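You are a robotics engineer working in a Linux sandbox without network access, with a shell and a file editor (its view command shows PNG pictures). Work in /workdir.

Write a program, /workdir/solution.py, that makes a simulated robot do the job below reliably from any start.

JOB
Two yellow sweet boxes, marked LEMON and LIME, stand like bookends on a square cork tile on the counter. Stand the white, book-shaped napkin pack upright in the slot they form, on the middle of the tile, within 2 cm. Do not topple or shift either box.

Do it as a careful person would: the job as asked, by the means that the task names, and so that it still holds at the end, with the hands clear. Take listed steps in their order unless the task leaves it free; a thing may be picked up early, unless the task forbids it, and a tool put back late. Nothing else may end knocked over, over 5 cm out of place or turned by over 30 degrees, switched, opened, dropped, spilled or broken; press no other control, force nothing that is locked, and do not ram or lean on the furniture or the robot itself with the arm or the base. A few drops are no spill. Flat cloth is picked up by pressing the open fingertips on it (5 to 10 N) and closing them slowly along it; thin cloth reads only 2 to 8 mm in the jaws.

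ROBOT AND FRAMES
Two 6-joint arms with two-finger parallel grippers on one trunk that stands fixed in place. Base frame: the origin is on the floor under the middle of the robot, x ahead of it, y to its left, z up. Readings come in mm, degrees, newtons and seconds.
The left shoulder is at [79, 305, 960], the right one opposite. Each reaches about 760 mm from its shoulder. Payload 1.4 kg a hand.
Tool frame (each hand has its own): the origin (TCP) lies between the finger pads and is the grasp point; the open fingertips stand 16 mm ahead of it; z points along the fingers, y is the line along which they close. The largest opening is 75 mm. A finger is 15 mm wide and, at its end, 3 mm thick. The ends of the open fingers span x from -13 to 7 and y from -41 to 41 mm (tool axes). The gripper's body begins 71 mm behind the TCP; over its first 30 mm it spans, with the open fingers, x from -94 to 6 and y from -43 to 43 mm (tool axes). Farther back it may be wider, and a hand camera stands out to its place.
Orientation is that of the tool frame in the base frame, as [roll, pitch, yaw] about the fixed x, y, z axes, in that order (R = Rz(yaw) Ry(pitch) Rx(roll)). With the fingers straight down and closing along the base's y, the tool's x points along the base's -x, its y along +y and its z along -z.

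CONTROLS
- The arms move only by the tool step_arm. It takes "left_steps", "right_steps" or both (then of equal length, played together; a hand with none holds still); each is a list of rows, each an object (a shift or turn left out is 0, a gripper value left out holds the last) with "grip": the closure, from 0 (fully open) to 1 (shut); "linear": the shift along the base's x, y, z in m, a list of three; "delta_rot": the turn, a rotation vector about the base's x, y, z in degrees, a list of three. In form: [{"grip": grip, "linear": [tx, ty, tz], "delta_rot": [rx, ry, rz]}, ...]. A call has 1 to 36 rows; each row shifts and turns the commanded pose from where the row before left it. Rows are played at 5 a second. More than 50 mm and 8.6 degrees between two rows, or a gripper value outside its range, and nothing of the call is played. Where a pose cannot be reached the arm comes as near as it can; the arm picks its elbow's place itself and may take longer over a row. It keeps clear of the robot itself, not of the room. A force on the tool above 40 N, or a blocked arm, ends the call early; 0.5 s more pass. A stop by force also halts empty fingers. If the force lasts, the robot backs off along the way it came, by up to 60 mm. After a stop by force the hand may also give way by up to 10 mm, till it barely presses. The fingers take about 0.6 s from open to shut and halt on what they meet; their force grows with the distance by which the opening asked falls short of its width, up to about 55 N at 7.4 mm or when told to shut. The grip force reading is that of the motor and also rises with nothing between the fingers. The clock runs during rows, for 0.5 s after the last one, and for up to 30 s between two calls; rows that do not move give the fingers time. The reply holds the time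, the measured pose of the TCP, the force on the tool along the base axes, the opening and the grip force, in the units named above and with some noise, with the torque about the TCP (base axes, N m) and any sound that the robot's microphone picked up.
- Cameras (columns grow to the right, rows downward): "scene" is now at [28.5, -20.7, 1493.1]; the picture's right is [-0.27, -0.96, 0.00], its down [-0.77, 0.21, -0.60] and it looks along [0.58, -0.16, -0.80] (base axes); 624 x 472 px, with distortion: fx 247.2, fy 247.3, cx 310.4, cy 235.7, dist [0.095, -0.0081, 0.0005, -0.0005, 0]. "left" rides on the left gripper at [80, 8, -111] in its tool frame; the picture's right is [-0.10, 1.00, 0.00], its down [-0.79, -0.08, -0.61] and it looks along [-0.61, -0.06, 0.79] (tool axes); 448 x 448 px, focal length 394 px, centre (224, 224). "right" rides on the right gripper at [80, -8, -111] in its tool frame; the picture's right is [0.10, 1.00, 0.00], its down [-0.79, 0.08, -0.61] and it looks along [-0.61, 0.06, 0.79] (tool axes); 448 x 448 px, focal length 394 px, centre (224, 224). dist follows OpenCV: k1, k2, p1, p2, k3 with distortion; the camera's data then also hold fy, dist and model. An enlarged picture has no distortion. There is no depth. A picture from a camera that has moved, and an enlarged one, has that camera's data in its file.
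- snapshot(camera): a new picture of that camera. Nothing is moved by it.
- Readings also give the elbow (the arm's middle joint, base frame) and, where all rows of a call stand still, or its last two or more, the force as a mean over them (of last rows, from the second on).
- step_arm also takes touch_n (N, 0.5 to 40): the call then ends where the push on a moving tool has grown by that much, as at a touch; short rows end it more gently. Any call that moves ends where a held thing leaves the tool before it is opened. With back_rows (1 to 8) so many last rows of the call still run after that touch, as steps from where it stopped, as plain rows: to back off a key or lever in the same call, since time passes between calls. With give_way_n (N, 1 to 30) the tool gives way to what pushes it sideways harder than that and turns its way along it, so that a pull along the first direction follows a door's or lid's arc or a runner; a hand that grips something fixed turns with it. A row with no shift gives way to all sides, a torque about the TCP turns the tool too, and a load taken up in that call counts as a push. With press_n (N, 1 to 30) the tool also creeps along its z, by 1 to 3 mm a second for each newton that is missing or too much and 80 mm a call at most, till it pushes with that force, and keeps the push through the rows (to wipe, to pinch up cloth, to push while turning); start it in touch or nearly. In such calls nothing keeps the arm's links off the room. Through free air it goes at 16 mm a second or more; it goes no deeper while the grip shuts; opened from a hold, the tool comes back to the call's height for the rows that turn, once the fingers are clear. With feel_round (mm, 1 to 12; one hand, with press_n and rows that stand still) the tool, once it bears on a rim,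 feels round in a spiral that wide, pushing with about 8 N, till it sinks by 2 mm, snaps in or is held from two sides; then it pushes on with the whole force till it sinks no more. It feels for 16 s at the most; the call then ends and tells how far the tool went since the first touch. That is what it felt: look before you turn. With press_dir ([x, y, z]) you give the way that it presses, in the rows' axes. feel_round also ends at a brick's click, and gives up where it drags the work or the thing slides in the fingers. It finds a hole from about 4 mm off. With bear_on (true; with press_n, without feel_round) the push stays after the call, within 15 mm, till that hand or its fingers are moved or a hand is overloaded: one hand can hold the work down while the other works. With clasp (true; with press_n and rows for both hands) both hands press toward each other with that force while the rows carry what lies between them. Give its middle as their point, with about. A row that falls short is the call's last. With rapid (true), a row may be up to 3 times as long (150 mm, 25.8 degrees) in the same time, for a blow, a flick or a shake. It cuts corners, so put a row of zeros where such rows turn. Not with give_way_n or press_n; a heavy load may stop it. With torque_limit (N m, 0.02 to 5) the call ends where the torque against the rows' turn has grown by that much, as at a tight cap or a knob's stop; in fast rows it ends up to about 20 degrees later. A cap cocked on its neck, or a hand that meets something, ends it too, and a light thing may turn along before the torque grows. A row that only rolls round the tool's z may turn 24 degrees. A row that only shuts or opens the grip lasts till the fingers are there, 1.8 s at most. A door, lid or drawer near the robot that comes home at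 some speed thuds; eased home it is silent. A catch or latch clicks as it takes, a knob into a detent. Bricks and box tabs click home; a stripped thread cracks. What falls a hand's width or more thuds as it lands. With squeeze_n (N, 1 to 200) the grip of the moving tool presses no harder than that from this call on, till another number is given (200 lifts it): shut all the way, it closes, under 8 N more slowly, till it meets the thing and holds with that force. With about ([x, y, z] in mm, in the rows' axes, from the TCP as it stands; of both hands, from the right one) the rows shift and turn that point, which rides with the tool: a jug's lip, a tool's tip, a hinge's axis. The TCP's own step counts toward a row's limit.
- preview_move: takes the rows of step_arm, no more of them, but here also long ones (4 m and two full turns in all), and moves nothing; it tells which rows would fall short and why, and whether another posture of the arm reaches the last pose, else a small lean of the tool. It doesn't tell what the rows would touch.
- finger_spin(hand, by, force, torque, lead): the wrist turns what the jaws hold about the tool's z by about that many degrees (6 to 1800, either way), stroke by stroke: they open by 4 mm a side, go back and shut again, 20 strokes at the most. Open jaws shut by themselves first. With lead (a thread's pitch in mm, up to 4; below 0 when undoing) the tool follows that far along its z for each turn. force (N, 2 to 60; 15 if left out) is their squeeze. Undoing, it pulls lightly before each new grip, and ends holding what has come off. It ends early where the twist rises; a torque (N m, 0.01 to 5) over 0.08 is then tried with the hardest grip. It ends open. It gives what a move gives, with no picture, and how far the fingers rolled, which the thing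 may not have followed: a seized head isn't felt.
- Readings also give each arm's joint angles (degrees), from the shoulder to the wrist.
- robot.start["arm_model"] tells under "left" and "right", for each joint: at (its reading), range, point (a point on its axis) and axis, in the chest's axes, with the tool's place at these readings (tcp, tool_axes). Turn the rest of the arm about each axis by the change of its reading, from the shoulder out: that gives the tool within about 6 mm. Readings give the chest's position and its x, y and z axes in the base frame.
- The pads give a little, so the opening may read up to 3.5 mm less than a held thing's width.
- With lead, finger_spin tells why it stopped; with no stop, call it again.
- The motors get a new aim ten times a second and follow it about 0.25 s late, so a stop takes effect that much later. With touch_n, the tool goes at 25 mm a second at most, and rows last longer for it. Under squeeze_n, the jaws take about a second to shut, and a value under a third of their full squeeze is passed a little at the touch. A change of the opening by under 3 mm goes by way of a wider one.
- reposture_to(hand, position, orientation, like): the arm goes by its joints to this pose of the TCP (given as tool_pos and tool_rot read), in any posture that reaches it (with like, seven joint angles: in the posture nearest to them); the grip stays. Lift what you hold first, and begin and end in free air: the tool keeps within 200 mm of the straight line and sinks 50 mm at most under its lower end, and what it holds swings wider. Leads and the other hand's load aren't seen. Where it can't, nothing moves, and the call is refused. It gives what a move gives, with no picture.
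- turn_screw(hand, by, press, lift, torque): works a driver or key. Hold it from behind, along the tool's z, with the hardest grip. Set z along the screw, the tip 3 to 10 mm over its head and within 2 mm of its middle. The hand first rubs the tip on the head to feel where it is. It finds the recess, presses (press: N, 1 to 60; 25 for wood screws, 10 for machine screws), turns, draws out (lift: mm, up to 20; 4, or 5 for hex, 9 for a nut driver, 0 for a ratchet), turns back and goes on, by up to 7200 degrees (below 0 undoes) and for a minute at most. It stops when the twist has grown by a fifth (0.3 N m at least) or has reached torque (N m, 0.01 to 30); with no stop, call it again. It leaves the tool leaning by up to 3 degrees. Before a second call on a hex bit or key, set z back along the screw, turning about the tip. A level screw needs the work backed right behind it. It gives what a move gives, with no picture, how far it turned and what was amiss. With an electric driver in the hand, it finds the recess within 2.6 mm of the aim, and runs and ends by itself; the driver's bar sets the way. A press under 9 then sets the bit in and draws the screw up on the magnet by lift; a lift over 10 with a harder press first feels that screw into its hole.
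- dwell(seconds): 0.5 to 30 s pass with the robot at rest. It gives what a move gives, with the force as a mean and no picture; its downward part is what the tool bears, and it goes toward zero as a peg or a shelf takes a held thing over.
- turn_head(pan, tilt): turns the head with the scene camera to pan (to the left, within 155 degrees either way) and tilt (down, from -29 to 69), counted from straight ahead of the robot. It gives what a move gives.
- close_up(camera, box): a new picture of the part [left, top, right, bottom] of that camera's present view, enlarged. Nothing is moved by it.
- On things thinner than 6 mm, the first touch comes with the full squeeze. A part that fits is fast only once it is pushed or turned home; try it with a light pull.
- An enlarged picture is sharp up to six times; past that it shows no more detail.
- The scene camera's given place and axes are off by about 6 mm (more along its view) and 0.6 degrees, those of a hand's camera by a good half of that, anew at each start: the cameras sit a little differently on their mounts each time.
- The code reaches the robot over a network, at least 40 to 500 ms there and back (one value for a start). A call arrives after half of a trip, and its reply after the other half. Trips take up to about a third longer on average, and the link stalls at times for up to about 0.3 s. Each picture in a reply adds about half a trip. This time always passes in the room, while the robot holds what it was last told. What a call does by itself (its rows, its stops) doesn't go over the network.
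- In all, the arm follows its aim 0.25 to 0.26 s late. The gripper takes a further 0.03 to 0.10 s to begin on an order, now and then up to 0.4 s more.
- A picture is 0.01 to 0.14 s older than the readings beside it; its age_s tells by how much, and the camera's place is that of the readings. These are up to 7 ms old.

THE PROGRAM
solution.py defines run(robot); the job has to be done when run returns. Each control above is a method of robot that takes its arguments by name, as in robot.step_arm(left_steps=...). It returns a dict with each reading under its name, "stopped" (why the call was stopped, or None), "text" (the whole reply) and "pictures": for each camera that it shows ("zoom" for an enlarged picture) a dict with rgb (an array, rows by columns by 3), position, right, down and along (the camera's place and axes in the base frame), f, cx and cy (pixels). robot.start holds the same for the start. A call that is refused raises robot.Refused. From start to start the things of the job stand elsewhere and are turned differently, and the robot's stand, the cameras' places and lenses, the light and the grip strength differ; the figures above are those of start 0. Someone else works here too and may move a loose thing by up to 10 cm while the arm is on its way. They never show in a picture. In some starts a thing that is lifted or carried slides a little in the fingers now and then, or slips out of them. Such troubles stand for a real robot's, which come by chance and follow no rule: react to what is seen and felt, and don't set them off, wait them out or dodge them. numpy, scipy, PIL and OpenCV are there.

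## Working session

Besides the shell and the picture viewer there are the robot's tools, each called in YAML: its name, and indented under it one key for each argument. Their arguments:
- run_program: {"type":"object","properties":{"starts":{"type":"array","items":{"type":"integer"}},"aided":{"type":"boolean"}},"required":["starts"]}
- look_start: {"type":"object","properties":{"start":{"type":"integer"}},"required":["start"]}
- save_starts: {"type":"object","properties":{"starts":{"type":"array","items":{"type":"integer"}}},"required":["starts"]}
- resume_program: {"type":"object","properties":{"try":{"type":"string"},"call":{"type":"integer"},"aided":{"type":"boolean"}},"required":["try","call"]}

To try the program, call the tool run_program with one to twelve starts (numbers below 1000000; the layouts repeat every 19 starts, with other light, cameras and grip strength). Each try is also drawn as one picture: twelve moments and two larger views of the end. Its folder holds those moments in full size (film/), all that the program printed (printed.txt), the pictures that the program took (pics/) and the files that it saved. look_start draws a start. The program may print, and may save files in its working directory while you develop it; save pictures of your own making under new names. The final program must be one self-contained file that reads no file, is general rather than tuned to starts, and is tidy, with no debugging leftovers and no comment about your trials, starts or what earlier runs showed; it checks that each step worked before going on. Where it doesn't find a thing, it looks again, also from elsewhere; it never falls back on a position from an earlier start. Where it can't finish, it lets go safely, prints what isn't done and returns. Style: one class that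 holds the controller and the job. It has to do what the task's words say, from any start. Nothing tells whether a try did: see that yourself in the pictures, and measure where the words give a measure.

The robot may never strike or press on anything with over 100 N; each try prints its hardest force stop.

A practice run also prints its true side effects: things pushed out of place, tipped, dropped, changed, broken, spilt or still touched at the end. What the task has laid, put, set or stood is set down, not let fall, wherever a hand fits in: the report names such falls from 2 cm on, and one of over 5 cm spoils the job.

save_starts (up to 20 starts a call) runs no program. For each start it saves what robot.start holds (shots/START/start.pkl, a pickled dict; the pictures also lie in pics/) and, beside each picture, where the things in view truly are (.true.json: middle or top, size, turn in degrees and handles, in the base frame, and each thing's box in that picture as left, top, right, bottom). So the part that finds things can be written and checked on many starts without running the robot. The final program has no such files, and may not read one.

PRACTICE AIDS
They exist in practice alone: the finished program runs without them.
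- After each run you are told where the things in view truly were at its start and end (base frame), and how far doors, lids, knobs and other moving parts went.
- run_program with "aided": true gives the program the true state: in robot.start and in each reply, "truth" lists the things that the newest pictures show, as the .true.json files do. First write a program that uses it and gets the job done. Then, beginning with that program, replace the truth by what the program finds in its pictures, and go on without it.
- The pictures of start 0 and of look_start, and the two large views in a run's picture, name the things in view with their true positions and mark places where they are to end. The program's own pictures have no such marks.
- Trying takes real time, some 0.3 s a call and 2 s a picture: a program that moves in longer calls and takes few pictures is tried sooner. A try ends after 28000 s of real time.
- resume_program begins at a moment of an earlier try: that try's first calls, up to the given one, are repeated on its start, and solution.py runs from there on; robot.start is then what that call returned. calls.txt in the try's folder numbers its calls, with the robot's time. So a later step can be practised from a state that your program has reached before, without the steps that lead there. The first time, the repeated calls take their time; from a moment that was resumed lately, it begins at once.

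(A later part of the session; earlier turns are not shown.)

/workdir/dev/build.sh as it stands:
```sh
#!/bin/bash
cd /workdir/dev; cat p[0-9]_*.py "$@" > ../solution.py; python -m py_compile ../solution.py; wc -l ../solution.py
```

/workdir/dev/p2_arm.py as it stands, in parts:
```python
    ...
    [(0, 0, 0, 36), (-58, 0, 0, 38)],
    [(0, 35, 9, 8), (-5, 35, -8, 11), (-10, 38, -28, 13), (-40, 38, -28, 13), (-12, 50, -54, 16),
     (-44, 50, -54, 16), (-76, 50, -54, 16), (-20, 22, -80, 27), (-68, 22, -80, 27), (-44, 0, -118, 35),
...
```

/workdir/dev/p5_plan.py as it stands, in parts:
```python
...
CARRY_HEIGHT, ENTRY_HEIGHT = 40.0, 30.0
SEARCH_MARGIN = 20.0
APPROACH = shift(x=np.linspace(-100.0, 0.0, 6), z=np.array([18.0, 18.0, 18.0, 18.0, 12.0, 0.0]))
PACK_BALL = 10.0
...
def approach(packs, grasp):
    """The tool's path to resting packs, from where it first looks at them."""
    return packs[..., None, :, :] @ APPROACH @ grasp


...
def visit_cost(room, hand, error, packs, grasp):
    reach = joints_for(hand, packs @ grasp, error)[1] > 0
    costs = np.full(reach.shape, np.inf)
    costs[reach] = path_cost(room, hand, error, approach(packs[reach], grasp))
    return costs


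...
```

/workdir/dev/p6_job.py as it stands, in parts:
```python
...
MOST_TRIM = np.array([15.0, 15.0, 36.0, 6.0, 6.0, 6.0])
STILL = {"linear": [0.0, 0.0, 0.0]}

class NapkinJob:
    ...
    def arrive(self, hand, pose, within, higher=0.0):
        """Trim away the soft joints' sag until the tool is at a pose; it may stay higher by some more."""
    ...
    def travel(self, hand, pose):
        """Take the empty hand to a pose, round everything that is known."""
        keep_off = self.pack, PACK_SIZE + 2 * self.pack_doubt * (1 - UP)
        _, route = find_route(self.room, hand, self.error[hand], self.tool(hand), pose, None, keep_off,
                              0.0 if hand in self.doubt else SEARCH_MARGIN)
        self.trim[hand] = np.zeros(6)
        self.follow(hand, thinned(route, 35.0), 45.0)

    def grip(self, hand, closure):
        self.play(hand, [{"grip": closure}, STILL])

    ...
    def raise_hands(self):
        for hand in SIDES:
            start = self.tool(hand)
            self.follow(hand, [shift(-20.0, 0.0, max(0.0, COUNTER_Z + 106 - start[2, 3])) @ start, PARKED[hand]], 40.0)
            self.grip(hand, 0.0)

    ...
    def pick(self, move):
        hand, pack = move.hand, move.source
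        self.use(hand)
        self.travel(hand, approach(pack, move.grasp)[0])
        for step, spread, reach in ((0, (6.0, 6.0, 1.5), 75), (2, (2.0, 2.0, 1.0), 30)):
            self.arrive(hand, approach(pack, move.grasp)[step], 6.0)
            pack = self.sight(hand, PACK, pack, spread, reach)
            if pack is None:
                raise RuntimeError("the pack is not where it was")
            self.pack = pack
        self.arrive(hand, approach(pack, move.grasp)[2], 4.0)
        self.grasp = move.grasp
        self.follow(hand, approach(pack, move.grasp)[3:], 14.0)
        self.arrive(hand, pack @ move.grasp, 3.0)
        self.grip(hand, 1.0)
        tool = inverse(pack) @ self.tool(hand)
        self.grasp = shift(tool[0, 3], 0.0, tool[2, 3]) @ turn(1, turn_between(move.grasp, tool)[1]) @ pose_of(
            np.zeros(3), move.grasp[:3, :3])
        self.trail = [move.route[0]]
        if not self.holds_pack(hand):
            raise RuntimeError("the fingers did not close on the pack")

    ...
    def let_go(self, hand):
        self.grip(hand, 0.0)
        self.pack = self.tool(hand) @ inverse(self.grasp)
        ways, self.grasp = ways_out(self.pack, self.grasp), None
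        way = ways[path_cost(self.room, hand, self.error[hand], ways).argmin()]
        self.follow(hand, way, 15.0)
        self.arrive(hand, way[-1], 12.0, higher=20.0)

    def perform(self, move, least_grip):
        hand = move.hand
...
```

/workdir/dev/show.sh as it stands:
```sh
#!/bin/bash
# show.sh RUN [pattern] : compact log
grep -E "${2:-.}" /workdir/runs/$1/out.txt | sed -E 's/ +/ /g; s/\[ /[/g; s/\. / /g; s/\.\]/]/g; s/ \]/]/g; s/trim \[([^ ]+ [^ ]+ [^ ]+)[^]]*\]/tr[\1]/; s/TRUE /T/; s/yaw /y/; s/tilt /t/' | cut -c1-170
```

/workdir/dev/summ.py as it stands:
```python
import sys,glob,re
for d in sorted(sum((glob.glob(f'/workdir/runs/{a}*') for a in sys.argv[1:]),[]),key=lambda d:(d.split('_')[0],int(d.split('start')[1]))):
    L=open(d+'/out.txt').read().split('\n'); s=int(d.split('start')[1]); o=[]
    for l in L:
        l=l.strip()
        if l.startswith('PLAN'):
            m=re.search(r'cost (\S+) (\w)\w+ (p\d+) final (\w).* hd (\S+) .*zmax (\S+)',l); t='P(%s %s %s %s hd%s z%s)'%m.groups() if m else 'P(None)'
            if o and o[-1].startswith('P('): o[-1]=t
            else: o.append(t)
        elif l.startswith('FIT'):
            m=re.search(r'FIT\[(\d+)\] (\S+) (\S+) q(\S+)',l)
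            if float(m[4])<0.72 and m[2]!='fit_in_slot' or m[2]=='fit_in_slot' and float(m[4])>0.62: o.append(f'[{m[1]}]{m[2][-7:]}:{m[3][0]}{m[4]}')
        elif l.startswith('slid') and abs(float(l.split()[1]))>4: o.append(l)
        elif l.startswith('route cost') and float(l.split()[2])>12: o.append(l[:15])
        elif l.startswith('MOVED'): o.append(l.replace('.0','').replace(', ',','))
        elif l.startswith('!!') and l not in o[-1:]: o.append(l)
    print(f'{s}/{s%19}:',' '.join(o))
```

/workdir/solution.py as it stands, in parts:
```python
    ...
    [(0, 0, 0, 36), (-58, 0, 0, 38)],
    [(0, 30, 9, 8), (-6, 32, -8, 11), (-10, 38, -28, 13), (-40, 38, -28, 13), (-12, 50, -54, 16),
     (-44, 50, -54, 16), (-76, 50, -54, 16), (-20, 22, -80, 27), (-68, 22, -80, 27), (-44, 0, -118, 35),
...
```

```bash
cd /workdir/dev; cat > ed.py <<'E'
def sub(f,a,b):
    f='/workdir/dev/'+f; s=open(f).read(); assert s.count(a)==1,(f,a,s.count(a)); open(f,'w').write(s.replace(a,b))
E
python - <<'E'
from ed import sub
sub('p2_arm.py','[(0, 35, 9, 8), (-5, 35, -8, 11),','[(0, 30, 9, 8), (-6, 32, -8, 11),')
sub('p5_plan.py','SEARCH_MARGIN = 20.0\n','SEARCH_MARGIN, WIDE_OPEN_MARGIN = 20.0, 5.0\n')
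sub('p5_plan.py','approach(packs[reach], grasp))','approach(packs[reach], grasp), margin=WIDE_OPEN_MARGIN)')
sub('p6_job.py','0.0 if hand in self.doubt else SEARCH_MARGIN','WIDE_OPEN_MARGIN if hand in self.doubt else SEARCH_MARGIN')
sub('p6_job.py','STILL = {','OPEN, LOOSE, SHUT = 0.0, 0.1, 1.0\nSTILL = {')
sub('p6_job.py','''PARKED[hand]], 40.0)
            self.grip(hand, 0.0)''','''PARKED[hand]], 40.0)
            self.grip(hand, OPEN)''')
sub('p6_job.py','self.grip(hand, 1.0)','self.grip(hand, SHUT)')
sub('p6_job.py','self.grip(hand, 0.0)','self.grip(hand, LOOSE)')
sub('p6_job.py','''        self.arrive(hand, way[-1], 12.0, higher=20.0)
''','''        self.arrive(hand, way[-1], 12.0, higher=20.0)
        self.grip(hand, OPEN)
''')
E
python t_plan.py; ./build.sh devlog.py
```

```text
0  14.7 l p65 FINAL hd -40 skew 0 near room 35 zmax 46 xmin 15 3.6s
1  21.2 l p50 stage [517.  40. 983.] hd 0 room 41 zmax 40 xmin 219 6.2s |  12.0 r p55 FINAL hd -28 skew 0 far room 42 zmax 46 xmin 220 3.6s
2  19.2 l p50 stage [507.  80. 983.] hd 15 room 41 zmax 40 xmin 160 6.0s |  11.4 r p55 FINAL hd -8 skew 0 far room 55 zmax 46 xmin 160 3.5s
3  23.4 r p65 FINAL hd 57 skew -6 far room 28 zmax 64 xmin 209 6.2s
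4  15.5 r p60 FINAL hd 35 skew -6 near room 40 zmax 46 xmin 78 3.4s
5  16.3 r p55 FINAL hd 62 skew 0 far room 47 zmax 46 xmin 111 3.3s
6  21.7 l p50 stage [477. 160. 983.] hd 30 room 41 zmax 40 xmin 130 5.5s |  13.6 r p60 FINAL hd 50 skew 0 near room 49 zmax 46 xmin 43 3.3s
7  20.5 l p50 stage [477. 160. 983.] hd 30 room 41 zmax 40 xmin 130 5.8s |  12.2 r p60 FINAL hd 28 skew 0 far room 57 zmax 49 xmin 130 3.4s
8  13.8 l p75 FINAL hd -55 skew 0 near room 15 zmax 46 xmin 215 3.6s
9  25.8 r p70 FINAL hd 51 skew 0 far room 43 zmax 81 xmin 62 5.4s
10  22.1 l p50 stage [497. 200. 983.] hd 30 room 47 zmax 40 xmin 93 5.7s |  14.1 r p70 FINAL hd 60 skew 0 near room 30 zmax 48 xmin 59 3.3s
11  11.9 r p55 FINAL hd -19 skew 0 far room 56 zmax 46 xmin 95 3.6s
12  30.2 r p70 FINAL hd -16 skew 90 near room 35 zmax 46 xmin 116 3.7s
13  10.0 r p60 FINAL hd -25 skew 0 near room 49 zmax 46 xmin 42 3.4s
14  19.7 l p50 stage [457. 160. 983.] hd 30 room 41 zmax 40 xmin 160 6.0s |  11.4 r p55 FINAL hd 20 skew 0 far room 49 zmax 46 xmin 160 3.5s
15  31.3 r p65 FINAL hd -8 skew -90 far room 45 zmax 46 xmin 148 3.7s
16  10.0 l p65 FINAL hd -52 skew 0 near room 28 zmax 46 xmin 73 2.9s
17  20.6 l p50 stage [547. 120. 983.] hd 15 room 39 zmax 40 xmin 100 3.7s |  12.6 r p65 FINAL hd 7 skew 0 near room 53 zmax 46 xmin 45 2.9s
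18  18.8 l p65 FINAL hd -45 skew 0 near room 25 zmax 46 xmin -1 5.8s
1150 ../solution.py
```

run_program:
  starts: [115,119,121,124,126,128,130,131]
  aided: true

```text
start 115: the program ran to its end; ended at 126 s after 80 calls; force stops 0; side effects: none; picture: runs/010_start115/film.png
truly, at the start (base frame, mm): napkin pack middle [521.0, 122.0, 983.0], turned -180.0 degrees; cork tile magnet middle [413.0, -195.0, 922.0], turned -118.0 degrees; sweet box middle [451.0, -142.0, 965.0], turned 152.0 degrees; sweet box middle [385.0, -248.0, 965.0], turned 152.0 degrees; three key middle [402.0, -448.0, 1030.0], slid to -0.0 (shut 0.0, open 2.0); six key middle [402.0, -448.0, 1016.0], slid to -0.0 (shut 0.0, open 2.0); one minute key middle [403.0, -448.0, 1050.0], slid to -0.0 (shut 0.0, open 2.0); melt key middle [403.0, -448.0, 1064.0], slid to -0.0 (shut 0.0, open 2.0); nine key middle [402.0, -448.0, 1000.0], slid to -0.0 (shut 0.0, open 2.0); veg key middle [403.0, -448.0, 1078.0], slid to -0.0 (shut 0.0, open 2.0); start key middle [402.0, -448.0, 985.0], slid to -0.0 (shut 0.0, open 2.0); pizza key middle [403.0, -448.0, 1092.0], slid to -0.0 (shut 0.0, open 2.0); two key middle [424.0, -448.0, 1030.0], slid to -0.0 (shut 0.0, open 2.0); five key middle [423.0, -448.0, 1016.0], slid to -0.0 (shut 0.0, open 2.0); thirty second key middle [424.0, -448.0, 1050.0], slid to -0.0 (shut 0.0, open 2.0); soften key middle [424.0, -448.0, 1064.0], slid to -0.0 (shut 0.0, open 2.0)
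truly, at the end (base frame, mm): napkin pack middle [410.0, -196.0, 999.0], turned 152.0 degrees; cork tile magnet middle [413.0, -195.0, 922.0], turned -118.0 degrees; sweet box middle [451.0, -142.0, 965.0], turned 152.0 degrees; sweet box middle [385.0, -248.0, 965.0], turned 152.0 degrees; one minute key middle [403.0, -448.0, 1050.0], slid to -0.0 (shut 0.0, open 2.0); melt key middle [403.0, -448.0, 1064.0], slid to -0.0 (shut 0.0, open 2.0); three key middle [402.0, -448.0, 1030.0], slid to -0.0 (shut 0.0, open 2.0); veg key middle [403.0, -448.0, 1078.0], slid to -0.0 (shut 0.0, open 2.0); six key middle [402.0, -448.0, 1016.0], slid to -0.0 (shut 0.0, open 2.0); pizza key middle [403.0, -448.0, 1092.0], slid to -0.0 (shut 0.0, open 2.0); nine key middle [402.0, -448.0, 1000.0], slid to -0.0 (shut 0.0, open 2.0); start key middle [402.0, -448.0, 985.0], slid to -0.0 (shut 0.0, open 2.0); thirty second key middle [424.0, -448.0, 1050.0], slid to -0.0 (shut 0.0, open 2.0); soften key middle [424.0, -448.0, 1064.0], slid to -0.0 (shut 0.0, open 2.0); two key middle [424.0, -448.0, 1030.0], slid to -0.0 (shut 0.0, open 2.0); plate key middle [424.0, -448.0, 1078.0], slid to -0.0 (shut 0.0, open 2.0)
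truly, parts that move: three key slides from 0 (shut) to 2 (open) mm: -0 at the start, -0 to -0 on the way, -0 at the end; six key slides from 0 (shut) to 2 (open) mm: -0 at the start, -0 to -0 on the way, -0 at the end; one minute key slides from 0 (shut) to 2 (open) mm: -0 at the start, -0 to -0 on the way, -0 at the end; melt key slides from 0 (shut) to 2 (open) mm: -0 at the start, -0 to -0 on the way, -0 at the end; nine key slides from 0 (shut) to 2 (open) mm: -0 at the start, -0 to -0 on the way, -0 at the end; veg key slides from 0 (shut) to 2 (open) mm: -0 at the start, -0 to -0 on the way, -0 at the end; start key slides from 0 (shut) to 2 (open) mm: -0 at the start, -0 to -0 on the way, -0 at the end; pizza key slides from 0 (shut) to 2 (open) mm: -0 at the start, -0 to -0 on the way, -0 at the end
Done: the pack stands 2 mm from the middle of the tile.

start 119: the program ran to its end; ended at 58 s after 44 calls; force stops 0; side effects: none; picture: runs/010_start119/film.png
truly, at the start (base frame, mm): napkin pack middle [458.0, 7.0, 983.0], turned -180.0 degrees; cork tile magnet middle [443.0, -137.0, 922.0], turned 152.0 degrees; sweet box middle [496.0, -175.0, 965.0], turned 62.0 degrees; sweet box middle [390.0, -109.0, 965.0], turned 62.0 degrees; one minute key middle [453.0, -498.0, 1050.0], slid to -0.0 (shut 0.0, open 2.0); melt key middle [453.0, -498.0, 1064.0], slid to -0.0 (shut 0.0, open 2.0); thirty second key middle [474.0, -498.0, 1050.0], slid to -0.0 (shut 0.0, open 2.0); veg key middle [453.0, -498.0, 1078.0], slid to -0.0 (shut 0.0, open 2.0); soften key middle [474.0, -498.0, 1064.0], slid to -0.0 (shut 0.0, open 2.0); ten second key middle [495.0, -498.0, 1050.0], slid to -0.0 (shut 0.0, open 2.0); pizza key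 middle [453.0, -498.0, 1092.0], slid to -0.0 (shut 0.0, open 2.0); plate key middle [474.0, -498.0, 1078.0], slid to -0.0 (shut 0.0, open 2.0); reheat key middle [495.0, -498.0, 1064.0], slid to -0.0 (shut 0.0, open 2.0); potato key middle [474.0, -498.0, 1092.0], slid to -0.0 (shut 0.0, open 2.0); drink key middle [495.0, -498.0, 1078.0], slid to -0.0 (shut 0.0, open 2.0); popcorn key middle [495.0, -498.0, 1092.0], slid to -0.0 (shut 0.0, open 2.0)
truly, at the end (base frame, mm): napkin pack middle [447.0, -140.0, 999.0], turned -117.0 degrees; cork tile magnet middle [443.0, -137.0, 922.0], turned 152.0 degrees; sweet box middle [497.0, -175.0, 965.0], turned 62.0 degrees; sweet box middle [390.0, -109.0, 965.0], turned 62.0 degrees; three key middle [452.0, -498.0, 1030.0], slid to -0.0 (shut 0.0, open 2.0); one minute key middle [453.0, -498.0, 1050.0], slid to -0.0 (shut 0.0, open 2.0); six key middle [452.0, -498.0, 1016.0], slid to -0.0 (shut 0.0, open 2.0); melt key middle [453.0, -498.0, 1064.0], slid to -0.0 (shut 0.0, open 2.0); nine key middle [452.0, -498.0, 1000.0], slid to -0.0 (shut 0.0, open 2.0); veg key middle [453.0, -498.0, 1078.0], slid to -0.0 (shut 0.0, open 2.0); pizza key middle [453.0, -498.0, 1092.0], slid to -0.0 (shut 0.0, open 2.0); start key middle [452.0, -498.0, 985.0], slid to -0.0 (shut 0.0, open 2.0); two key middle [474.0, -498.0, 1030.0], slid to -0.0 (shut 0.0, open 2.0); thirty second key middle [474.0, -498.0, 1050.0], slid to -0.0 (shut 0.0, open 2.0); five key middle [473.0, -498.0, 1016.0], slid to -0.0 (shut 0.0, open 2.0); soften key middle [474.0, -498.0, 1064.0], slid to -0.0 (shut 0.0, open 2.0)
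truly, parts that move: one minute key slides from 0 (shut) to 2 (open) mm: -0 at the start, -0 to -0 on the way, -0 at the end; melt key slides from 0 (shut) to 2 (open) mm: -0 at the start, -0 to -0 on the way, -0 at the end; thirty second key slides from 0 (shut) to 2 (open) mm: -0 at the start, -0 to -0 on the way, -0 at the end; veg key slides from 0 (shut) to 2 (open) mm: -0 at the start, -0 to -0 on the way, -0 at the end; soften key slides from 0 (shut) to 2 (open) mm: -0 at the start, -0 to -0 on the way, -0 at the end; ten second key slides from 0 (shut) to 2 (open) mm: -0 at the start, -0 to -0 on the way, -0 at the end; pizza key slides from 0 (shut) to 2 (open) mm: -0 at the start, -0 to -0 on the way, -0 at the end; plate key slides from 0 (shut) to 2 (open) mm: -0 at the start, -0 to -0 on the way, -0 at the end
Done: the pack stands 6 mm from the middle of the tile.

start 121: the program ran to its end; ended at 137 s after 78 calls; force stops 0; side effects: none; picture: runs/010_start121/film.png
truly, at the start (base frame, mm): napkin pack middle [531.0, 301.0, 983.0], turned -180.0 degrees; cork tile magnet middle [480.0, -93.0, 922.0], turned 118.0 degrees; sweet box middle [503.0, -155.0, 965.0], turned 28.0 degrees; sweet box middle [452.0, -40.0, 965.0], turned 28.0 degrees; door release button middle [474.0, -446.0, 956.0], slid to -0.0 (shut 0.0, open 5.0); melt key middle [453.0, -448.0, 1064.0], slid to -0.0 (shut 0.0, open 2.0); thirty second key middle [474.0, -448.0, 1050.0], slid to -0.0 (shut 0.0, open 2.0); veg key middle [453.0, -448.0, 1078.0], slid to -0.0 (shut 0.0, open 2.0); soften key middle [474.0, -448.0, 1064.0], slid to -0.0 (shut 0.0, open 2.0); ten second key middle [495.0, -448.0, 1050.0], slid to -0.0 (shut 0.0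, open 2.0); pizza key middle [453.0, -448.0, 1092.0], slid to -0.0 (shut 0.0, open 2.0); plate key middle [474.0, -448.0, 1078.0], slid to -0.0 (shut 0.0, open 2.0); reheat key middle [495.0, -448.0, 1064.0], slid to -0.0 (shut 0.0, open 2.0); potato key middle [474.0, -448.0, 1092.0], slid to -0.0 (shut 0.0, open 2.0); drink key middle [495.0, -448.0, 1078.0], slid to -0.0 (shut 0.0, open 2.0); popcorn key middle [495.0, -448.0, 1092.0], slid to -0.0 (shut 0.0, open 2.0)
truly, at the end (base frame, mm): napkin pack middle [475.0, -94.0, 999.0], turned -153.0 degrees; cork tile magnet middle [480.0, -93.0, 922.0], turned 118.0 degrees; sweet box middle [503.0, -155.0, 965.0], turned 28.0 degrees; sweet box middle [452.0, -40.0, 965.0], turned 28.0 degrees; one minute key middle [453.0, -448.0, 1050.0], slid to -0.0 (shut 0.0, open 2.0); three key middle [452.0, -448.0, 1030.0], slid to -0.0 (shut 0.0, open 2.0); melt key middle [453.0, -448.0, 1064.0], slid to -0.0 (shut 0.0, open 2.0); six key middle [452.0, -448.0, 1016.0], slid to -0.0 (shut 0.0, open 2.0); veg key middle [453.0, -448.0, 1078.0], slid to -0.0 (shut 0.0, open 2.0); pizza key middle [453.0, -448.0, 1092.0], slid to -0.0 (shut 0.0, open 2.0); nine key middle [452.0, -448.0, 1000.0], slid to -0.0 (shut 0.0, open 2.0); start key middle [452.0, -448.0, 985.0], slid to -0.0 (shut 0.0, open 2.0); thirty second key middle [474.0, -448.0, 1050.0], slid to -0.0 (shut 0.0, open 2.0); two key middle [474.0, -448.0, 1030.0], slid to -0.0 (shut 0.0, open 2.0); soften key middle [474.0, -448.0, 1064.0], slid to -0.0 (shut 0.0, open 2.0); five key middle [473.0, -448.0, 1016.0], slid to -0.0 (shut 0.0, open 2.0)
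truly, parts that move: door release button slides from 0 (shut) to 5 (open) mm: -0 at the start, -0 to -0 on the way, -0 at the end; melt key slides from 0 (shut) to 2 (open) mm: -0 at the start, -0 to -0 on the way, -0 at the end; thirty second key slides from 0 (shut) to 2 (open) mm: -0 at the start, -0 to -0 on the way, -0 at the end; veg key slides from 0 (shut) to 2 (open) mm: -0 at the start, -0 to -0 on the way, -0 at the end; soften key slides from 0 (shut) to 2 (open) mm: -0 at the start, -0 to -0 on the way, -0 at the end; ten second key slides from 0 (shut) to 2 (open) mm: -0 at the start, -0 to -0 on the way, -0 at the end; pizza key slides from 0 (shut) to 2 (open) mm: -0 at the start, -0 to -0 on the way, -0 at the end; plate key slides from 0 (shut) to 2 (open) mm: -0 at the start, -0 to -0 on the way, -0 at the end
Done: the pack stands 4 mm from the middle of the tile.

start 124: the program ran to its end; ended at 341 s after 187 calls; force stops 0; side effects: none; picture: runs/010_start124/film.png
truly, at the start (base frame, mm): napkin pack middle [490.0, 294.0, 983.0], turned -180.0 degrees; cork tile magnet middle [616.0, -27.0, 922.0], turned -30.0 degrees; sweet box middle [564.0, 13.0, 965.0], turned -120.0 degrees; sweet box middle [668.0, -57.0, 965.0], turned -120.0 degrees; one minute key middle [503.0, -398.0, 1050.0], slid to -0.0 (shut 0.0, open 2.0); melt key middle [503.0, -398.0, 1064.0], slid to -0.0 (shut 0.0, open 2.0); thirty second key middle [524.0, -398.0, 1050.0], slid to -0.0 (shut 0.0, open 2.0); veg key middle [503.0, -398.0, 1078.0], slid to -0.0 (shut 0.0, open 2.0); soften key middle [524.0, -398.0, 1064.0], slid to -0.0 (shut 0.0, open 2.0); pizza key middle [503.0, -398.0, 1092.0], slid to -0.0 (shut 0.0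, open 2.0); ten second key middle [545.0, -398.0, 1050.0], slid to -0.0 (shut 0.0, open 2.0); plate key middle [524.0, -398.0, 1078.0], slid to -0.0 (shut 0.0, open 2.0); reheat key middle [545.0, -398.0, 1064.0], slid to -0.0 (shut 0.0, open 2.0); potato key middle [524.0, -398.0, 1092.0], slid to -0.0 (shut 0.0, open 2.0); drink key middle [545.0, -398.0, 1078.0], slid to -0.0 (shut 0.0, open 2.0); popcorn key middle [545.0, -398.0, 1092.0], slid to -0.0 (shut 0.0, open 2.0)
truly, at the end (base frame, mm): napkin pack middle [614.0, -33.0, 999.0], turned -120.0 degrees; cork tile magnet middle [616.0, -27.0, 922.0], turned -30.0 degrees; sweet box middle [564.0, 13.0, 965.0], turned -120.0 degrees; sweet box middle [668.0, -57.0, 965.0], turned -120.0 degrees; three key middle [502.0, -398.0, 1030.0], slid to -0.0 (shut 0.0, open 2.0); one minute key middle [503.0, -398.0, 1050.0], slid to -0.0 (shut 0.0, open 2.0); melt key middle [503.0, -398.0, 1064.0], slid to -0.0 (shut 0.0, open 2.0); nine key middle [502.0, -398.0, 1000.0], slid to -0.0 (shut 0.0, open 2.0); veg key middle [503.0, -398.0, 1078.0], slid to -0.0 (shut 0.0, open 2.0); start key middle [502.0, -398.0, 985.0], slid to -0.0 (shut 0.0, open 2.0); pizza key middle [503.0, -398.0, 1092.0], slid to -0.0 (shut 0.0, open 2.0); thirty second key middle [524.0, -398.0, 1050.0], slid to -0.0 (shut 0.0, open 2.0); five key middle [523.0, -398.0, 1016.0], slid to -0.0 (shut 0.0, open 2.0); soften key middle [524.0, -398.0, 1064.0], slid to -0.0 (shut 0.0, open 2.0); plate key middle [524.0, -398.0, 1078.0], slid to -0.0 (shut 0.0, open 2.0); potato key middle [524.0, -398.0, 1092.0], slid to -0.0 (shut 0.0, open 2.0)
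truly, parts that move: one minute key slides from 0 (shut) to 2 (open) mm: -0 at the start, -0 to -0 on the way, -0 at the end; melt key slides from 0 (shut) to 2 (open) mm: -0 at the start, -0 to -0 on the way, -0 at the end; thirty second key slides from 0 (shut) to 2 (open) mm: -0 at the start, -0 to -0 on the way, -0 at the end; veg key slides from 0 (shut) to 2 (open) mm: -0 at the start, -0 to -0 on the way, -0 at the end; soften key slides from 0 (shut) to 2 (open) mm: -0 at the start, -0 to -0 on the way, -0 at the end; pizza key slides from 0 (shut) to 2 (open) mm: -0 at the start, -0 to -0 on the way, -0 at the end; ten second key slides from 0 (shut) to 2 (open) mm: -0 at the start, -0 to -0 on the way, -0 at the end; plate key slides from 0 (shut) to 2 (open) mm: -0 at the start, -0 to -0 on the way, -0 at the end
Looking again: the pack has slid too far in the fingers.
Looking again: the pack has slid too far in the fingers.
Looking again: the pack has slid too far in the fingers.
Done: the pack stands 6 mm from the middle of the tile.

start 126: the program ran to its end; ended at 97 s after 60 calls; force stops 0; side effects: none; picture: runs/010_start126/film.png
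truly, at the start (base frame, mm): napkin pack middle [542.0, 82.0, 983.0], turned -180.0 degrees; cork tile magnet middle [671.0, -182.0, 922.0], turned 164.0 degrees; sweet box middle [731.0, -208.0, 965.0], turned 74.0 degrees; sweet box middle [613.0, -165.0, 965.0], turned 74.0 degrees; one minute key middle [453.0, -398.0, 1050.0], slid to -0.0 (shut 0.0, open 2.0); melt key middle [453.0, -398.0, 1064.0], slid to -0.0 (shut 0.0, open 2.0); veg key middle [453.0, -398.0, 1078.0], slid to -0.0 (shut 0.0, open 2.0); start key middle [452.0, -398.0, 985.0], slid to -0.0 (shut 0.0, open 2.0); pizza key middle [453.0, -398.0, 1092.0], slid to -0.0 (shut 0.0, open 2.0); soften key middle [474.0, -398.0, 1064.0], slid to -0.0 (shut 0.0, open 2.0); plate key middle [474.0, -398.0, 1078.0], slid to -0.0 (shut 0.0, open 2.0); potato key middle [474.0, -398.0, 1092.0], slid to -0.0 (shut 0.0, open 2.0); door release button middle [474.0, -396.0, 956.0], slid to -0.0 (shut 0.0, open 5.0); ten second key middle [495.0, -398.0, 1050.0], slid to -0.0 (shut 0.0, open 2.0); reheat key middle [495.0, -398.0, 1064.0], slid to -0.0 (shut 0.0, open 2.0); drink key middle [495.0, -398.0, 1078.0], slid to -0.0 (shut 0.0, open 2.0)
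truly, at the end (base frame, mm): napkin pack middle [675.0, -183.0, 999.0], turned 164.0 degrees; cork tile magnet middle [671.0, -182.0, 922.0], turned 164.0 degrees; sweet box middle [731.0, -208.0, 965.0], turned 74.0 degrees; sweet box middle [613.0, -165.0, 965.0], turned 74.0 degrees; three key middle [452.0, -398.0, 1030.0], slid to -0.0 (shut 0.0, open 2.0); one minute key middle [453.0, -398.0, 1050.0], slid to -0.0 (shut 0.0, open 2.0); six key middle [452.0, -398.0, 1016.0], slid to -0.0 (shut 0.0, open 2.0); melt key middle [453.0, -398.0, 1064.0], slid to -0.0 (shut 0.0, open 2.0); nine key middle [452.0, -398.0, 1000.0], slid to -0.0 (shut 0.0, open 2.0); veg key middle [453.0, -398.0, 1078.0], slid to -0.0 (shut 0.0, open 2.0); start key middle [452.0, -398.0, 985.0], slid to -0.0 (shut 0.0, open 2.0); pizza key middle [453.0, -398.0, 1092.0], slid to -0.0 (shut 0.0, open 2.0); two key middle [474.0, -398.0, 1030.0], slid to -0.0 (shut 0.0, open 2.0); thirty second key middle [474.0, -398.0, 1050.0], slid to -0.0 (shut 0.0, open 2.0); five key middle [473.0, -398.0, 1016.0], slid to -0.0 (shut 0.0, open 2.0); soften key middle [474.0, -398.0, 1064.0], slid to -0.0 (shut 0.0, open 2.0)
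truly, parts that move: one minute key slides from 0 (shut) to 2 (open) mm: -0 at the start, -0 to -0 on the way, -0 at the end; melt key slides from 0 (shut) to 2 (open) mm: -0 at the start, -0 to -0 on the way, -0 at the end; veg key slides from 0 (shut) to 2 (open) mm: -0 at the start, -0 to -0 on the way, -0 at the end; start key slides from 0 (shut) to 2 (open) mm: -0 at the start, -0 to -0 on the way, -0 at the end; pizza key slides from 0 (shut) to 2 (open) mm: -0 at the start, -0 to -0 on the way, -0 at the end; soften key slides from 0 (shut) to 2 (open) mm: -0 at the start, -0 to -0 on the way, -0 at the end; plate key slides from 0 (shut) to 2 (open) mm: -0 at the start, -0 to -0 on the way, -0 at the end; potato key slides from 0 (shut) to 2 (open) mm: -0 at the start, -0 to -0 on the way, -0 at the end
Done: the pack stands 5 mm from the middle of the tile.

start 128: the program ran to its end; ended at 120 s after 78 calls; force stops 0; side effects: none; picture: runs/010_start128/film.png
truly, at the start (base frame, mm): napkin pack middle [460.0, 288.0, 983.0], turned -180.0 degrees; cork tile magnet middle [403.0, -108.0, 922.0], turned 110.0 degrees; sweet box middle [417.0, -172.0, 965.0], turned 20.0 degrees; sweet box middle [383.0, -52.0, 965.0], turned 20.0 degrees; three key middle [402.0, -498.0, 1030.0], slid to -0.0 (shut 0.0, open 2.0); one minute key middle [403.0, -498.0, 1050.0], slid to -0.0 (shut 0.0, open 2.0); six key middle [402.0, -498.0, 1016.0], slid to -0.0 (shut 0.0, open 2.0); melt key middle [403.0, -498.0, 1064.0], slid to -0.0 (shut 0.0, open 2.0); nine key middle [402.0, -498.0, 1000.0], slid to -0.0 (shut 0.0, open 2.0); veg key middle [403.0, -498.0, 1078.0], slid to -0.0 (shut 0.0, open 2.0); start key middle [402.0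, -498.0, 985.0], slid to -0.0 (shut 0.0, open 2.0); pizza key middle [403.0, -498.0, 1092.0], slid to -0.0 (shut 0.0, open 2.0); two key middle [424.0, -498.0, 1030.0], slid to -0.0 (shut 0.0, open 2.0); five key middle [423.0, -498.0, 1016.0], slid to -0.0 (shut 0.0, open 2.0); thirty second key middle [424.0, -498.0, 1050.0], slid to -0.0 (shut 0.0, open 2.0); soften key middle [424.0, -498.0, 1064.0], slid to -0.0 (shut 0.0, open 2.0)
truly, at the end (base frame, mm): napkin pack middle [401.0, -107.0, 999.0], turned -161.0 degrees; cork tile magnet middle [403.0, -108.0, 922.0], turned 110.0 degrees; sweet box middle [417.0, -172.0, 965.0], turned 20.0 degrees; sweet box middle [383.0, -51.0, 965.0], turned 20.0 degrees; one minute key middle [403.0, -498.0, 1050.0], slid to -0.0 (shut 0.0, open 2.0); melt key middle [403.0, -498.0, 1064.0], slid to -0.0 (shut 0.0, open 2.0); three key middle [402.0, -498.0, 1030.0], slid to -0.0 (shut 0.0, open 2.0); veg key middle [403.0, -498.0, 1078.0], slid to -0.0 (shut 0.0, open 2.0); six key middle [402.0, -498.0, 1016.0], slid to -0.0 (shut 0.0, open 2.0); pizza key middle [403.0, -498.0, 1092.0], slid to -0.0 (shut 0.0, open 2.0); nine key middle [402.0, -498.0, 1000.0], slid to -0.0 (shut 0.0, open 2.0); start key middle [402.0, -498.0, 985.0], slid to -0.0 (shut 0.0, open 2.0); thirty second key middle [424.0, -498.0, 1050.0], slid to -0.0 (shut 0.0, open 2.0); soften key middle [424.0, -498.0, 1064.0], slid to -0.0 (shut 0.0, open 2.0); two key middle [424.0, -498.0, 1030.0], slid to -0.0 (shut 0.0, open 2.0); plate key middle [424.0, -498.0, 1078.0], slid to -0.0 (shut 0.0, open 2.0)
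truly, parts that move: three key slides from 0 (shut) to 2 (open) mm: -0 at the start, -0 to -0 on the way, -0 at the end; one minute key slides from 0 (shut) to 2 (open) mm: -0 at the start, -0 to -0 on the way, -0 at the end; six key slides from 0 (shut) to 2 (open) mm: -0 at the start, -0 to -0 on the way, -0 at the end; melt key slides from 0 (shut) to 2 (open) mm: -0 at the start, -0 to -0 on the way, -0 at the end; nine key slides from 0 (shut) to 2 (open) mm: -0 at the start, -0 to -0 on the way, -0 at the end; veg key slides from 0 (shut) to 2 (open) mm: -0 at the start, -0 to -0 on the way, -0 at the end; start key slides from 0 (shut) to 2 (open) mm: -0 at the start, -0 to -0 on the way, -0 at the end; pizza key slides from 0 (shut) to 2 (open) mm: -0 at the start, -0 to -0 on the way, -0 at the end
Done: the pack stands 1 mm from the middle of the tile.

start 130: the program ran to its end; ended at 111 s after 80 calls; force stops 0; side effects: none; picture: runs/010_start130/film.png
truly, at the start (base frame, mm): napkin pack middle [497.0, 245.0, 983.0], turned -180.0 degrees; cork tile magnet middle [553.0, -106.0, 922.0], turned 38.0 degrees; sweet box middle [496.0, -139.0, 965.0], turned -52.0 degrees; sweet box middle [600.0, -69.0, 965.0], turned -52.0 degrees; door release button middle [524.0, -446.0, 956.0], slid to -0.0 (shut 0.0, open 5.0); three key middle [502.0, -448.0, 1030.0], slid to -0.0 (shut 0.0, open 2.0); one minute key middle [503.0, -448.0, 1050.0], slid to -0.0 (shut 0.0, open 2.0); stop key middle [544.0, -448.0, 985.0], slid to -0.0 (shut 0.0, open 2.0); melt key middle [503.0, -448.0, 1064.0], slid to -0.0 (shut 0.0, open 2.0); thirty second key middle [524.0, -448.0, 1050.0], slid to -0.0 (shut 0.0, open 2.0); veg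 key middle [503.0, -448.0, 1078.0], slid to -0.0 (shut 0.0, open 2.0); soften key middle [524.0, -448.0, 1064.0], slid to -0.0 (shut 0.0, open 2.0); pizza key middle [503.0, -448.0, 1092.0], slid to -0.0 (shut 0.0, open 2.0); ten second key middle [545.0, -448.0, 1050.0], slid to -0.0 (shut 0.0, open 2.0); plate key middle [524.0, -448.0, 1078.0], slid to -0.0 (shut 0.0, open 2.0); reheat key middle [545.0, -448.0, 1064.0], slid to -0.0 (shut 0.0, open 2.0)
truly, at the end (base frame, mm): napkin pack middle [555.0, -104.0, 999.0], turned 128.0 degrees; cork tile magnet middle [553.0, -106.0, 922.0], turned 38.0 degrees; sweet box middle [496.0, -139.0, 965.0], turned -52.0 degrees; sweet box middle [600.0, -69.0, 965.0], turned -52.0 degrees; one minute key middle [503.0, -448.0, 1050.0], slid to -0.0 (shut 0.0, open 2.0); three key middle [502.0, -448.0, 1030.0], slid to -0.0 (shut 0.0, open 2.0); melt key middle [503.0, -448.0, 1064.0], slid to -0.0 (shut 0.0, open 2.0); six key middle [502.0, -448.0, 1016.0], slid to -0.0 (shut 0.0, open 2.0); veg key middle [503.0, -448.0, 1078.0], slid to -0.0 (shut 0.0, open 2.0); nine key middle [502.0, -448.0, 1000.0], slid to -0.0 (shut 0.0, open 2.0); pizza key middle [503.0, -448.0, 1092.0], slid to -0.0 (shut 0.0, open 2.0); start key middle [502.0, -448.0, 985.0], slid to -0.0 (shut 0.0, open 2.0); thirty second key middle [524.0, -448.0, 1050.0], slid to -0.0 (shut 0.0, open 2.0); two key middle [524.0, -448.0, 1030.0], slid to -0.0 (shut 0.0, open 2.0); soften key middle [524.0, -448.0, 1064.0], slid to -0.0 (shut 0.0, open 2.0); five key middle [523.0, -448.0, 1016.0], slid to -0.0 (shut 0.0, open 2.0)
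truly, parts that move: door release button slides from 0 (shut) to 5 (open) mm: -0 at the start, -0 to -0 on the way, -0 at the end; three key slides from 0 (shut) to 2 (open) mm: -0 at the start, -0 to -0 on the way, -0 at the end; one minute key slides from 0 (shut) to 2 (open) mm: -0 at the start, -0 to -0 on the way, -0 at the end; stop key slides from 0 (shut) to 2 (open) mm: -0 at the start, -0 to -0 on the way, -0 at the end; melt key slides from 0 (shut) to 2 (open) mm: -0 at the start, -0 to -0 on the way, -0 at the end; thirty second key slides from 0 (shut) to 2 (open) mm: -0 at the start, -0 to -0 on the way, -0 at the end; veg key slides from 0 (shut) to 2 (open) mm: -0 at the start, -0 to -0 on the way, -0 at the end; soften key slides from 0 (shut) to 2 (open) mm: -0 at the start, -0 to -0 on the way, -0 at the end
Looking again: the pack has slid too far in the fingers.
Done: the pack stands 4 mm from the middle of the tile.

start 131: the program ran to its end; ended at 135 s after 84 calls; force stops 0; side effects: none; picture: runs/010_start131/film.png
truly, at the start (base frame, mm): napkin pack middle [607.0, 203.0, 983.0], turned -180.0 degrees; cork tile magnet middle [626.0, -149.0, 922.0], turned -83.0 degrees; sweet box middle [626.0, -83.0, 965.0], turned -173.0 degrees; sweet box middle [634.0, -209.0, 965.0], turned -173.0 degrees; start key middle [552.0, -348.0, 985.0], slid to -0.0 (shut 0.0, open 2.0); door release button middle [574.0, -346.0, 956.0], slid to -0.0 (shut 0.0, open 5.0); one minute key middle [553.0, -348.0, 1050.0], slid to -0.0 (shut 0.0, open 2.0); melt key middle [553.0, -348.0, 1064.0], slid to -0.0 (shut 0.0, open 2.0); stop key middle [594.0, -348.0, 985.0], slid to -0.0 (shut 0.0, open 2.0); veg key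 middle [553.0, -348.0, 1078.0], slid to -0.0 (shut 0.0, open 2.0); thirty second key middle [574.0, -348.0, 1050.0], slid to -0.0 (shut 0.0, open 2.0); soften key middle [574.0, -348.0, 1064.0], slid to -0.0 (shut 0.0, open 2.0); pizza key middle [553.0, -348.0, 1092.0], slid to -0.0 (shut 0.0, open 2.0); plate key middle [574.0, -348.0, 1078.0], slid to -0.0 (shut 0.0, open 2.0); potato key middle [574.0, -348.0, 1092.0], slid to -0.0 (shut 0.0, open 2.0); reheat key middle [595.0, -348.0, 1064.0], slid to -0.0 (shut 0.0, open 2.0)
truly, at the end (base frame, mm): napkin pack middle [622.0, -152.0, 999.0], turned -173.0 degrees; cork tile magnet middle [626.0, -149.0, 922.0], turned -83.0 degrees; sweet box middle [626.0, -83.0, 965.0], turned -173.0 degrees; sweet box middle [634.0, -209.0, 965.0], turned -173.0 degrees; one minute key middle [553.0, -348.0, 1050.0], slid to -0.0 (shut 0.0, open 2.0); melt key middle [553.0, -348.0, 1064.0], slid to -0.0 (shut 0.0, open 2.0); veg key middle [553.0, -348.0, 1078.0], slid to -0.0 (shut 0.0, open 2.0); pizza key middle [553.0, -348.0, 1092.0], slid to -0.0 (shut 0.0, open 2.0); start key middle [552.0, -348.0, 985.0], slid to -0.0 (shut 0.0, open 2.0); soften key middle [574.0, -348.0, 1064.0], slid to -0.0 (shut 0.0, open 2.0); plate key middle [574.0, -348.0, 1078.0], slid to -0.0 (shut 0.0, open 2.0); potato key middle [574.0, -348.0, 1092.0], slid to -0.0 (shut 0.0, open 2.0); door release button middle [574.0, -346.0, 956.0], slid to -0.0 (shut 0.0, open 5.0); reheat key middle [595.0, -348.0, 1064.0], slid to -0.0 (shut 0.0, open 2.0); drink key middle [595.0, -348.0, 1078.0], slid to -0.0 (shut 0.0, open 2.0); popcorn key middle [595.0, -348.0, 1092.0], slid to -0.0 (shut 0.0, open 2.0)
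truly, parts that move: start key slides from 0 (shut) to 2 (open) mm: -0 at the start, -0 to -0 on the way, -0 at the end; door release button slides from 0 (shut) to 5 (open) mm: -0 at the start, -0 to -0 on the way, -0 at the end; one minute key slides from 0 (shut) to 2 (open) mm: -0 at the start, -0 to -0 on the way, -0 at the end; melt key slides from 0 (shut) to 2 (open) mm: -0 at the start, -0 to -0 on the way, -0 at the end; stop key slides from 0 (shut) to 2 (open) mm: -0 at the start, -0 to -0 on the way, -0 at the end; veg key slides from 0 (shut) to 2 (open) mm: -0 at the start, -0 to -0 on the way, -0 at the end; thirty second key slides from 0 (shut) to 2 (open) mm: -0 at the start, -0 to -0 on the way, -0 at the end; soften key slides from 0 (shut) to 2 (open) mm: -0 at the start, -0 to -0 on the way, -0 at the end
Done: the pack stands 4 mm from the middle of the tile.
```

```bash
cd /workdir; python dev/summ.py 010; dev/show.sh 010_start124 '^ *(#|slid|PICK|PUT|SET|LET|!!|PLAN)' | awk '/PICK/{p=1} /LET_GO/{p=0} p' | grep -vE 'w 7[45]' | sed -E 's/lag \[[^]]*\] tr\[[^]]*\] //' | grep -v 'slid -\?[0-3]\.' | cut -c1-120 | head -70
```

```text
115/1: P(11.8 r p55 T hd-28 z46) [21]sight:S0.00 [26]in_slot:P0.89
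119/5: P(15.1 r p55 T hd62 z46) [10]sight:S0.00 MOVED box0 [496,-175,965] 62 -> [497,-175,965] 62 at 36 [15]in_slot:P0.94
121/7: P(12.4 r p60 T hd28 z48) [22]sight:S0.00 [27]in_slot:P0.92
124/10: P(20.6 l p50 F hd30 z40) slid 30.5 [7]k_grasp:P0.67 !! the pack has slid too far in the fingers P(20.5 l p50 F hd30 z40) slid 29.5 !! the pack has slid too far in the fingers P(20.5 l p50 F hd30 z40) slid 33.0 !! the pack has slid too far in the fingers P(12.2 r p70 T hd59 z46) [44]in_slot:P0.94 P(11.8 r p80 T hd59 z56) [53]in_slot:P0.89
126/12: [1]in_slot:P0.69 P(33.2 r p70 T hd-17 z46) [17]in_slot:P0.67 [18]counter:P0.58 [19]counter:P0.50 [20]counter:P0.61 [21]counter:P0.55 [22]counter:P0.56 [23]counter:P0.63 [24]counter:P0.61 [25]counter:P0.49 [26]counter:P0.54 [28]in_slot:P0.81
128/14: P(11.0 r p55 T hd20 z46) [21]sight:S0.00 MOVED box1 [383,-52,965] 20 -> [383,-51,965] 20 at 71 [25]counter:S0.71 [26]in_slot:P0.91
130/16: P(9.8 l p65 T hd-52 z46) slid 25.5 !! the pack has slid too far in the fingers P(9.8 l p65 T hd-52 z46) slid 5.5 slid 4.5 [23]in_slot:P0.88
131/17: P(19.7 l p55 F hd15 z40) slid 5.0 P(11.7 r p70 T hd7 z46) slid -4.5 [27]in_slot:P0.92
PICK
 #20 t47 l n2 [485.4 297.3 1013] F [-2 1 -0] w 47.5 T[490 296 983] y180.0 t0 
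 #21 t48 l n2 [485 296.5 1048.4] F [-6 -0 -4] w 48.5 T[492 295 984] y178.0 t2 
 slid 30.5
 !! the pack has slid too far in the fingers
 PUT_ASIDE
 SET_DOWN
 #23 t50 l n1 [484.3 297.4 1048.7] F [-0 -1 -1] w 47.6 T[491 296 984] y178.0 t2 
 #24 t52 l n1 [484.4 296.6 1049] F [-1 -1 -2] w 47.6 T[491 294 985] y178.0 t2 
 #25 t53 l n1 [485.2 297.2 1049.4] F [-2 -1 -3] w 47.6 T[492 294 985] y178.0 t2 
 #26 t54 l n1 [486.2 297.7 1050.7] F [3 0 -1] w 47.6 T[493 295 986] y179.0 t2 
 #27 t57 l n9 [486.6 296.5 1047.4] F [3 1 2] w 47.6 T[495 295 984] y179.0 t1 
 #28 t58 l n3 [488.2 296.6 1047.2] F [3 1 3] w 47.6 T[497 295 983] y179.0 t1 
PICK
 #45 t92 l n2 [488.4 296.7 1011.6] F [-3 -0 0] w 47.4 T[497 297 983] y179.0 t0 
 #46 t94 l n2 [489.1 297.8 1048.1] F [-4 0 -4] w 47.4 T[494 297 986] y178.0 t5 
 slid 29.5
 !! the pack has slid too far in the fingers
 PUT_ASIDE
 SET_DOWN
 #48 t95 l n1 [488.5 296.4 1048] F [0 1 1] w 47.4 T[493 297 986] y178.0 t5 
 #49 t98 l n9 [489.6 296.6 1046.3] F [3 2 4] w 47.4 T[496 297 985] y178.0 t4 
 #50 t100 l n3 [491.1 296.7 1045.8] F [3 1 4] w 47.4 T[498 297 985] y178.0 t3 
PICK
 #67 t134 l n2 [485.8 299.9 1016] F [-0 0 0] w 47.4 T[494 299 983] y178.0 t1 
 #68 t136 l n2 [484.7 301.2 1053.6] F [-0 -0 -2] w 47.2 T[485 299 986] y178.0 t1 
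 slid 33.0
 !! the pack has slid too far in the fingers
 PUT_ASIDE
 SET_DOWN
 #70 t138 l n1 [490.4 297.8 1057] F [-7 1 -6] w 47.2 T[490 299 989] y179.0 t1 
 #71 t139 l n1 [492.7 295.9 1060.3] F [-3 1 -2] w 47.2 T[492 297 993] y179.0 t1 
 #72 t142 l n9 [492.8 297.3 1051] F [3 -1 3] w 47.2 T[493 297 984] y179.0 t1 
 #73 t144 l n3 [494.4 297.5 1050.6] F [2 0 4] w 47.2 T[495 297 983] y179.0 t1 
PICK
 #91 t179 l n2 [488.3 300.8 1013.4] F [-4 0 0] w 47.4 T[496 300 983] y179.0 t0 
 #92 t180 l n2 [487.8 302 1048.7] F [-5 -1 -4] w 47.4 T[494 300 1018] y179.0 t1 
 #94 t183 l n4 [485.6 229.7 1046.6] F [-4 2 -5] w 47.4 T[491 232 1019] y-166.0 t1 
 #96 t186 l n4 [486.4 154.3 1047.3] F [-7 6 -6] w 47.4 T[491 158 1022] y-150.0 t0 
SET_DOWN
 #98 t188 l n3 [486.1 153.7 1013] F [5 -2 1] w 47.4 T[491 158 987] y-150.0 t1 
 #99 t189 l n1 [487.9 154.9 1014.2] F [4 -2 0] w 47.4 T[493 159 988] y-149.0 t0 
 #100 t190 l n1 [488.1 154.5 1015.6] F [3 -1 -1] w 47.4 T[493 158 990] y-149.0 t0 
 #101 t191 l n1 [487.4 154.2 1017.7] F [3 -2 -0] w 47.4 T[493 158 992] y-149.0 t1 
 #102 t194 l n9 [482.4 153.3 1008.6] F [3 -3 3] w 47.4 T[487 157 983] y-149.0 t0 
 #103 t196 l n3 [483 153.7 1007.8] F [4 -2 4] w 47.4 T[488 158 983] y-149.0 t0 
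PICK
 #125 t240 r n2 [492.2 153.1 1012.9] F [-3 -3 -0] w 47.6 T[490 155 983] y-149.0 t1 
 #126 t241 r n2 [491.3 152.9 1042.4] F [-4 -6 -3] w 47.7 T[489 154 1012] y-149.0 t2 
 #127 t243 r n1 [491.5 153.3 1044.3] F [4 5 1] w 47.7 T[490 154 1013] y-150.0 t1 
 #128 t244 r n1 [493 152.6 1044.7] F [0 -0 -3] w 47.7 T[490 155 1014] y-150.0 t1 
 #129 t245 r n1 [492.7 152.6 1052.9] F [3 3 -1] w 47.7 T[491 155 1022] y-150.0 t0 
 #131 t248 r n5 [466.5 65 1057.3] F [3 4 1] w 47.7 T[464 66 1023] y-131.0 t1 
 #133 t251 r n6 [456.8 -37.4 1063] F [6 4 0] w 47.7 T[454 -36 1031] y-116.0 t2 
 #135 t254 r n6 [467 -129.7 1063.4] F [-5 2 -3] w 47.7 T[463 -128 1033] y-113.0 t3 
 #137 t257 r n4 [549.4 -150.7 1072.6] F [-10 0 -4] w 47.7 T[546 -149 1042] y-121.0 t3 
#140 t260 r n1 [549.3 -150.4 1072.9] F [-2 -1 -2] w 47.7 T[546 -149 1042] y-121.0 t3 
#141 t261 r n1 [549.8 -151.7 1068.2] F [-5 -1 -2] w 47.7 T[546 -152 1038] y-122.0 t1 
 #142 t263 r n5 [581.5 -97.1 1066.6] F [-7 -1 -4] w 47.7 T[578 -98 1035] y-121.0 t1 
 #144 t265 r n5 [619.6 -40.7 1068.3] F [-11 -4 -5] w 47.7 T[617 -42 1037] y-121.0 t0 
SET_DOWN
 #146 t268 r n2 [618.2 -41 1038.2] F [9 2 1] w 47.7 T[615 -42 1003] y-121.0 t1 
 #147 t269 r n1 [619.1 -38.8 1035.9] F [2 -0 -0] w 47.7 T[617 -41 1001] y-121.0 t0 
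 #148 t272 r n9 [618.9 -39.6 1033.2] F [3 0 1] w 47.7 T[616 -41 999] y-121.0 t0 
 #149 t273 r n3 [619.2 -39.2 1033.4] F [6 2 3] w 47.7 T[617 -40 999] y-121.0 t0 
PICK
 #164 t305 r n2 [620.7 -43.5 1034.9] F [-4 -1 1] w 47.7 T[619 -40 999] y-121.0 t1 
 #165 t306 r n2 [619.9 -46 1049.2] F [0 -1 -4] w 47.7 T[616 -41 1012] y-121.0 t4 
 #166 t307 r n1 [617.5 -49.9 1071] F [4 1 -4] w 47.7 T[615 -45 1034] y-122.0 t2 
 #168 t309 r n1 [615.5 -41.3 1073.2] F [-7 -2 -3] w 47.7 T[614 -39 1037] y-121.0 t1 
```

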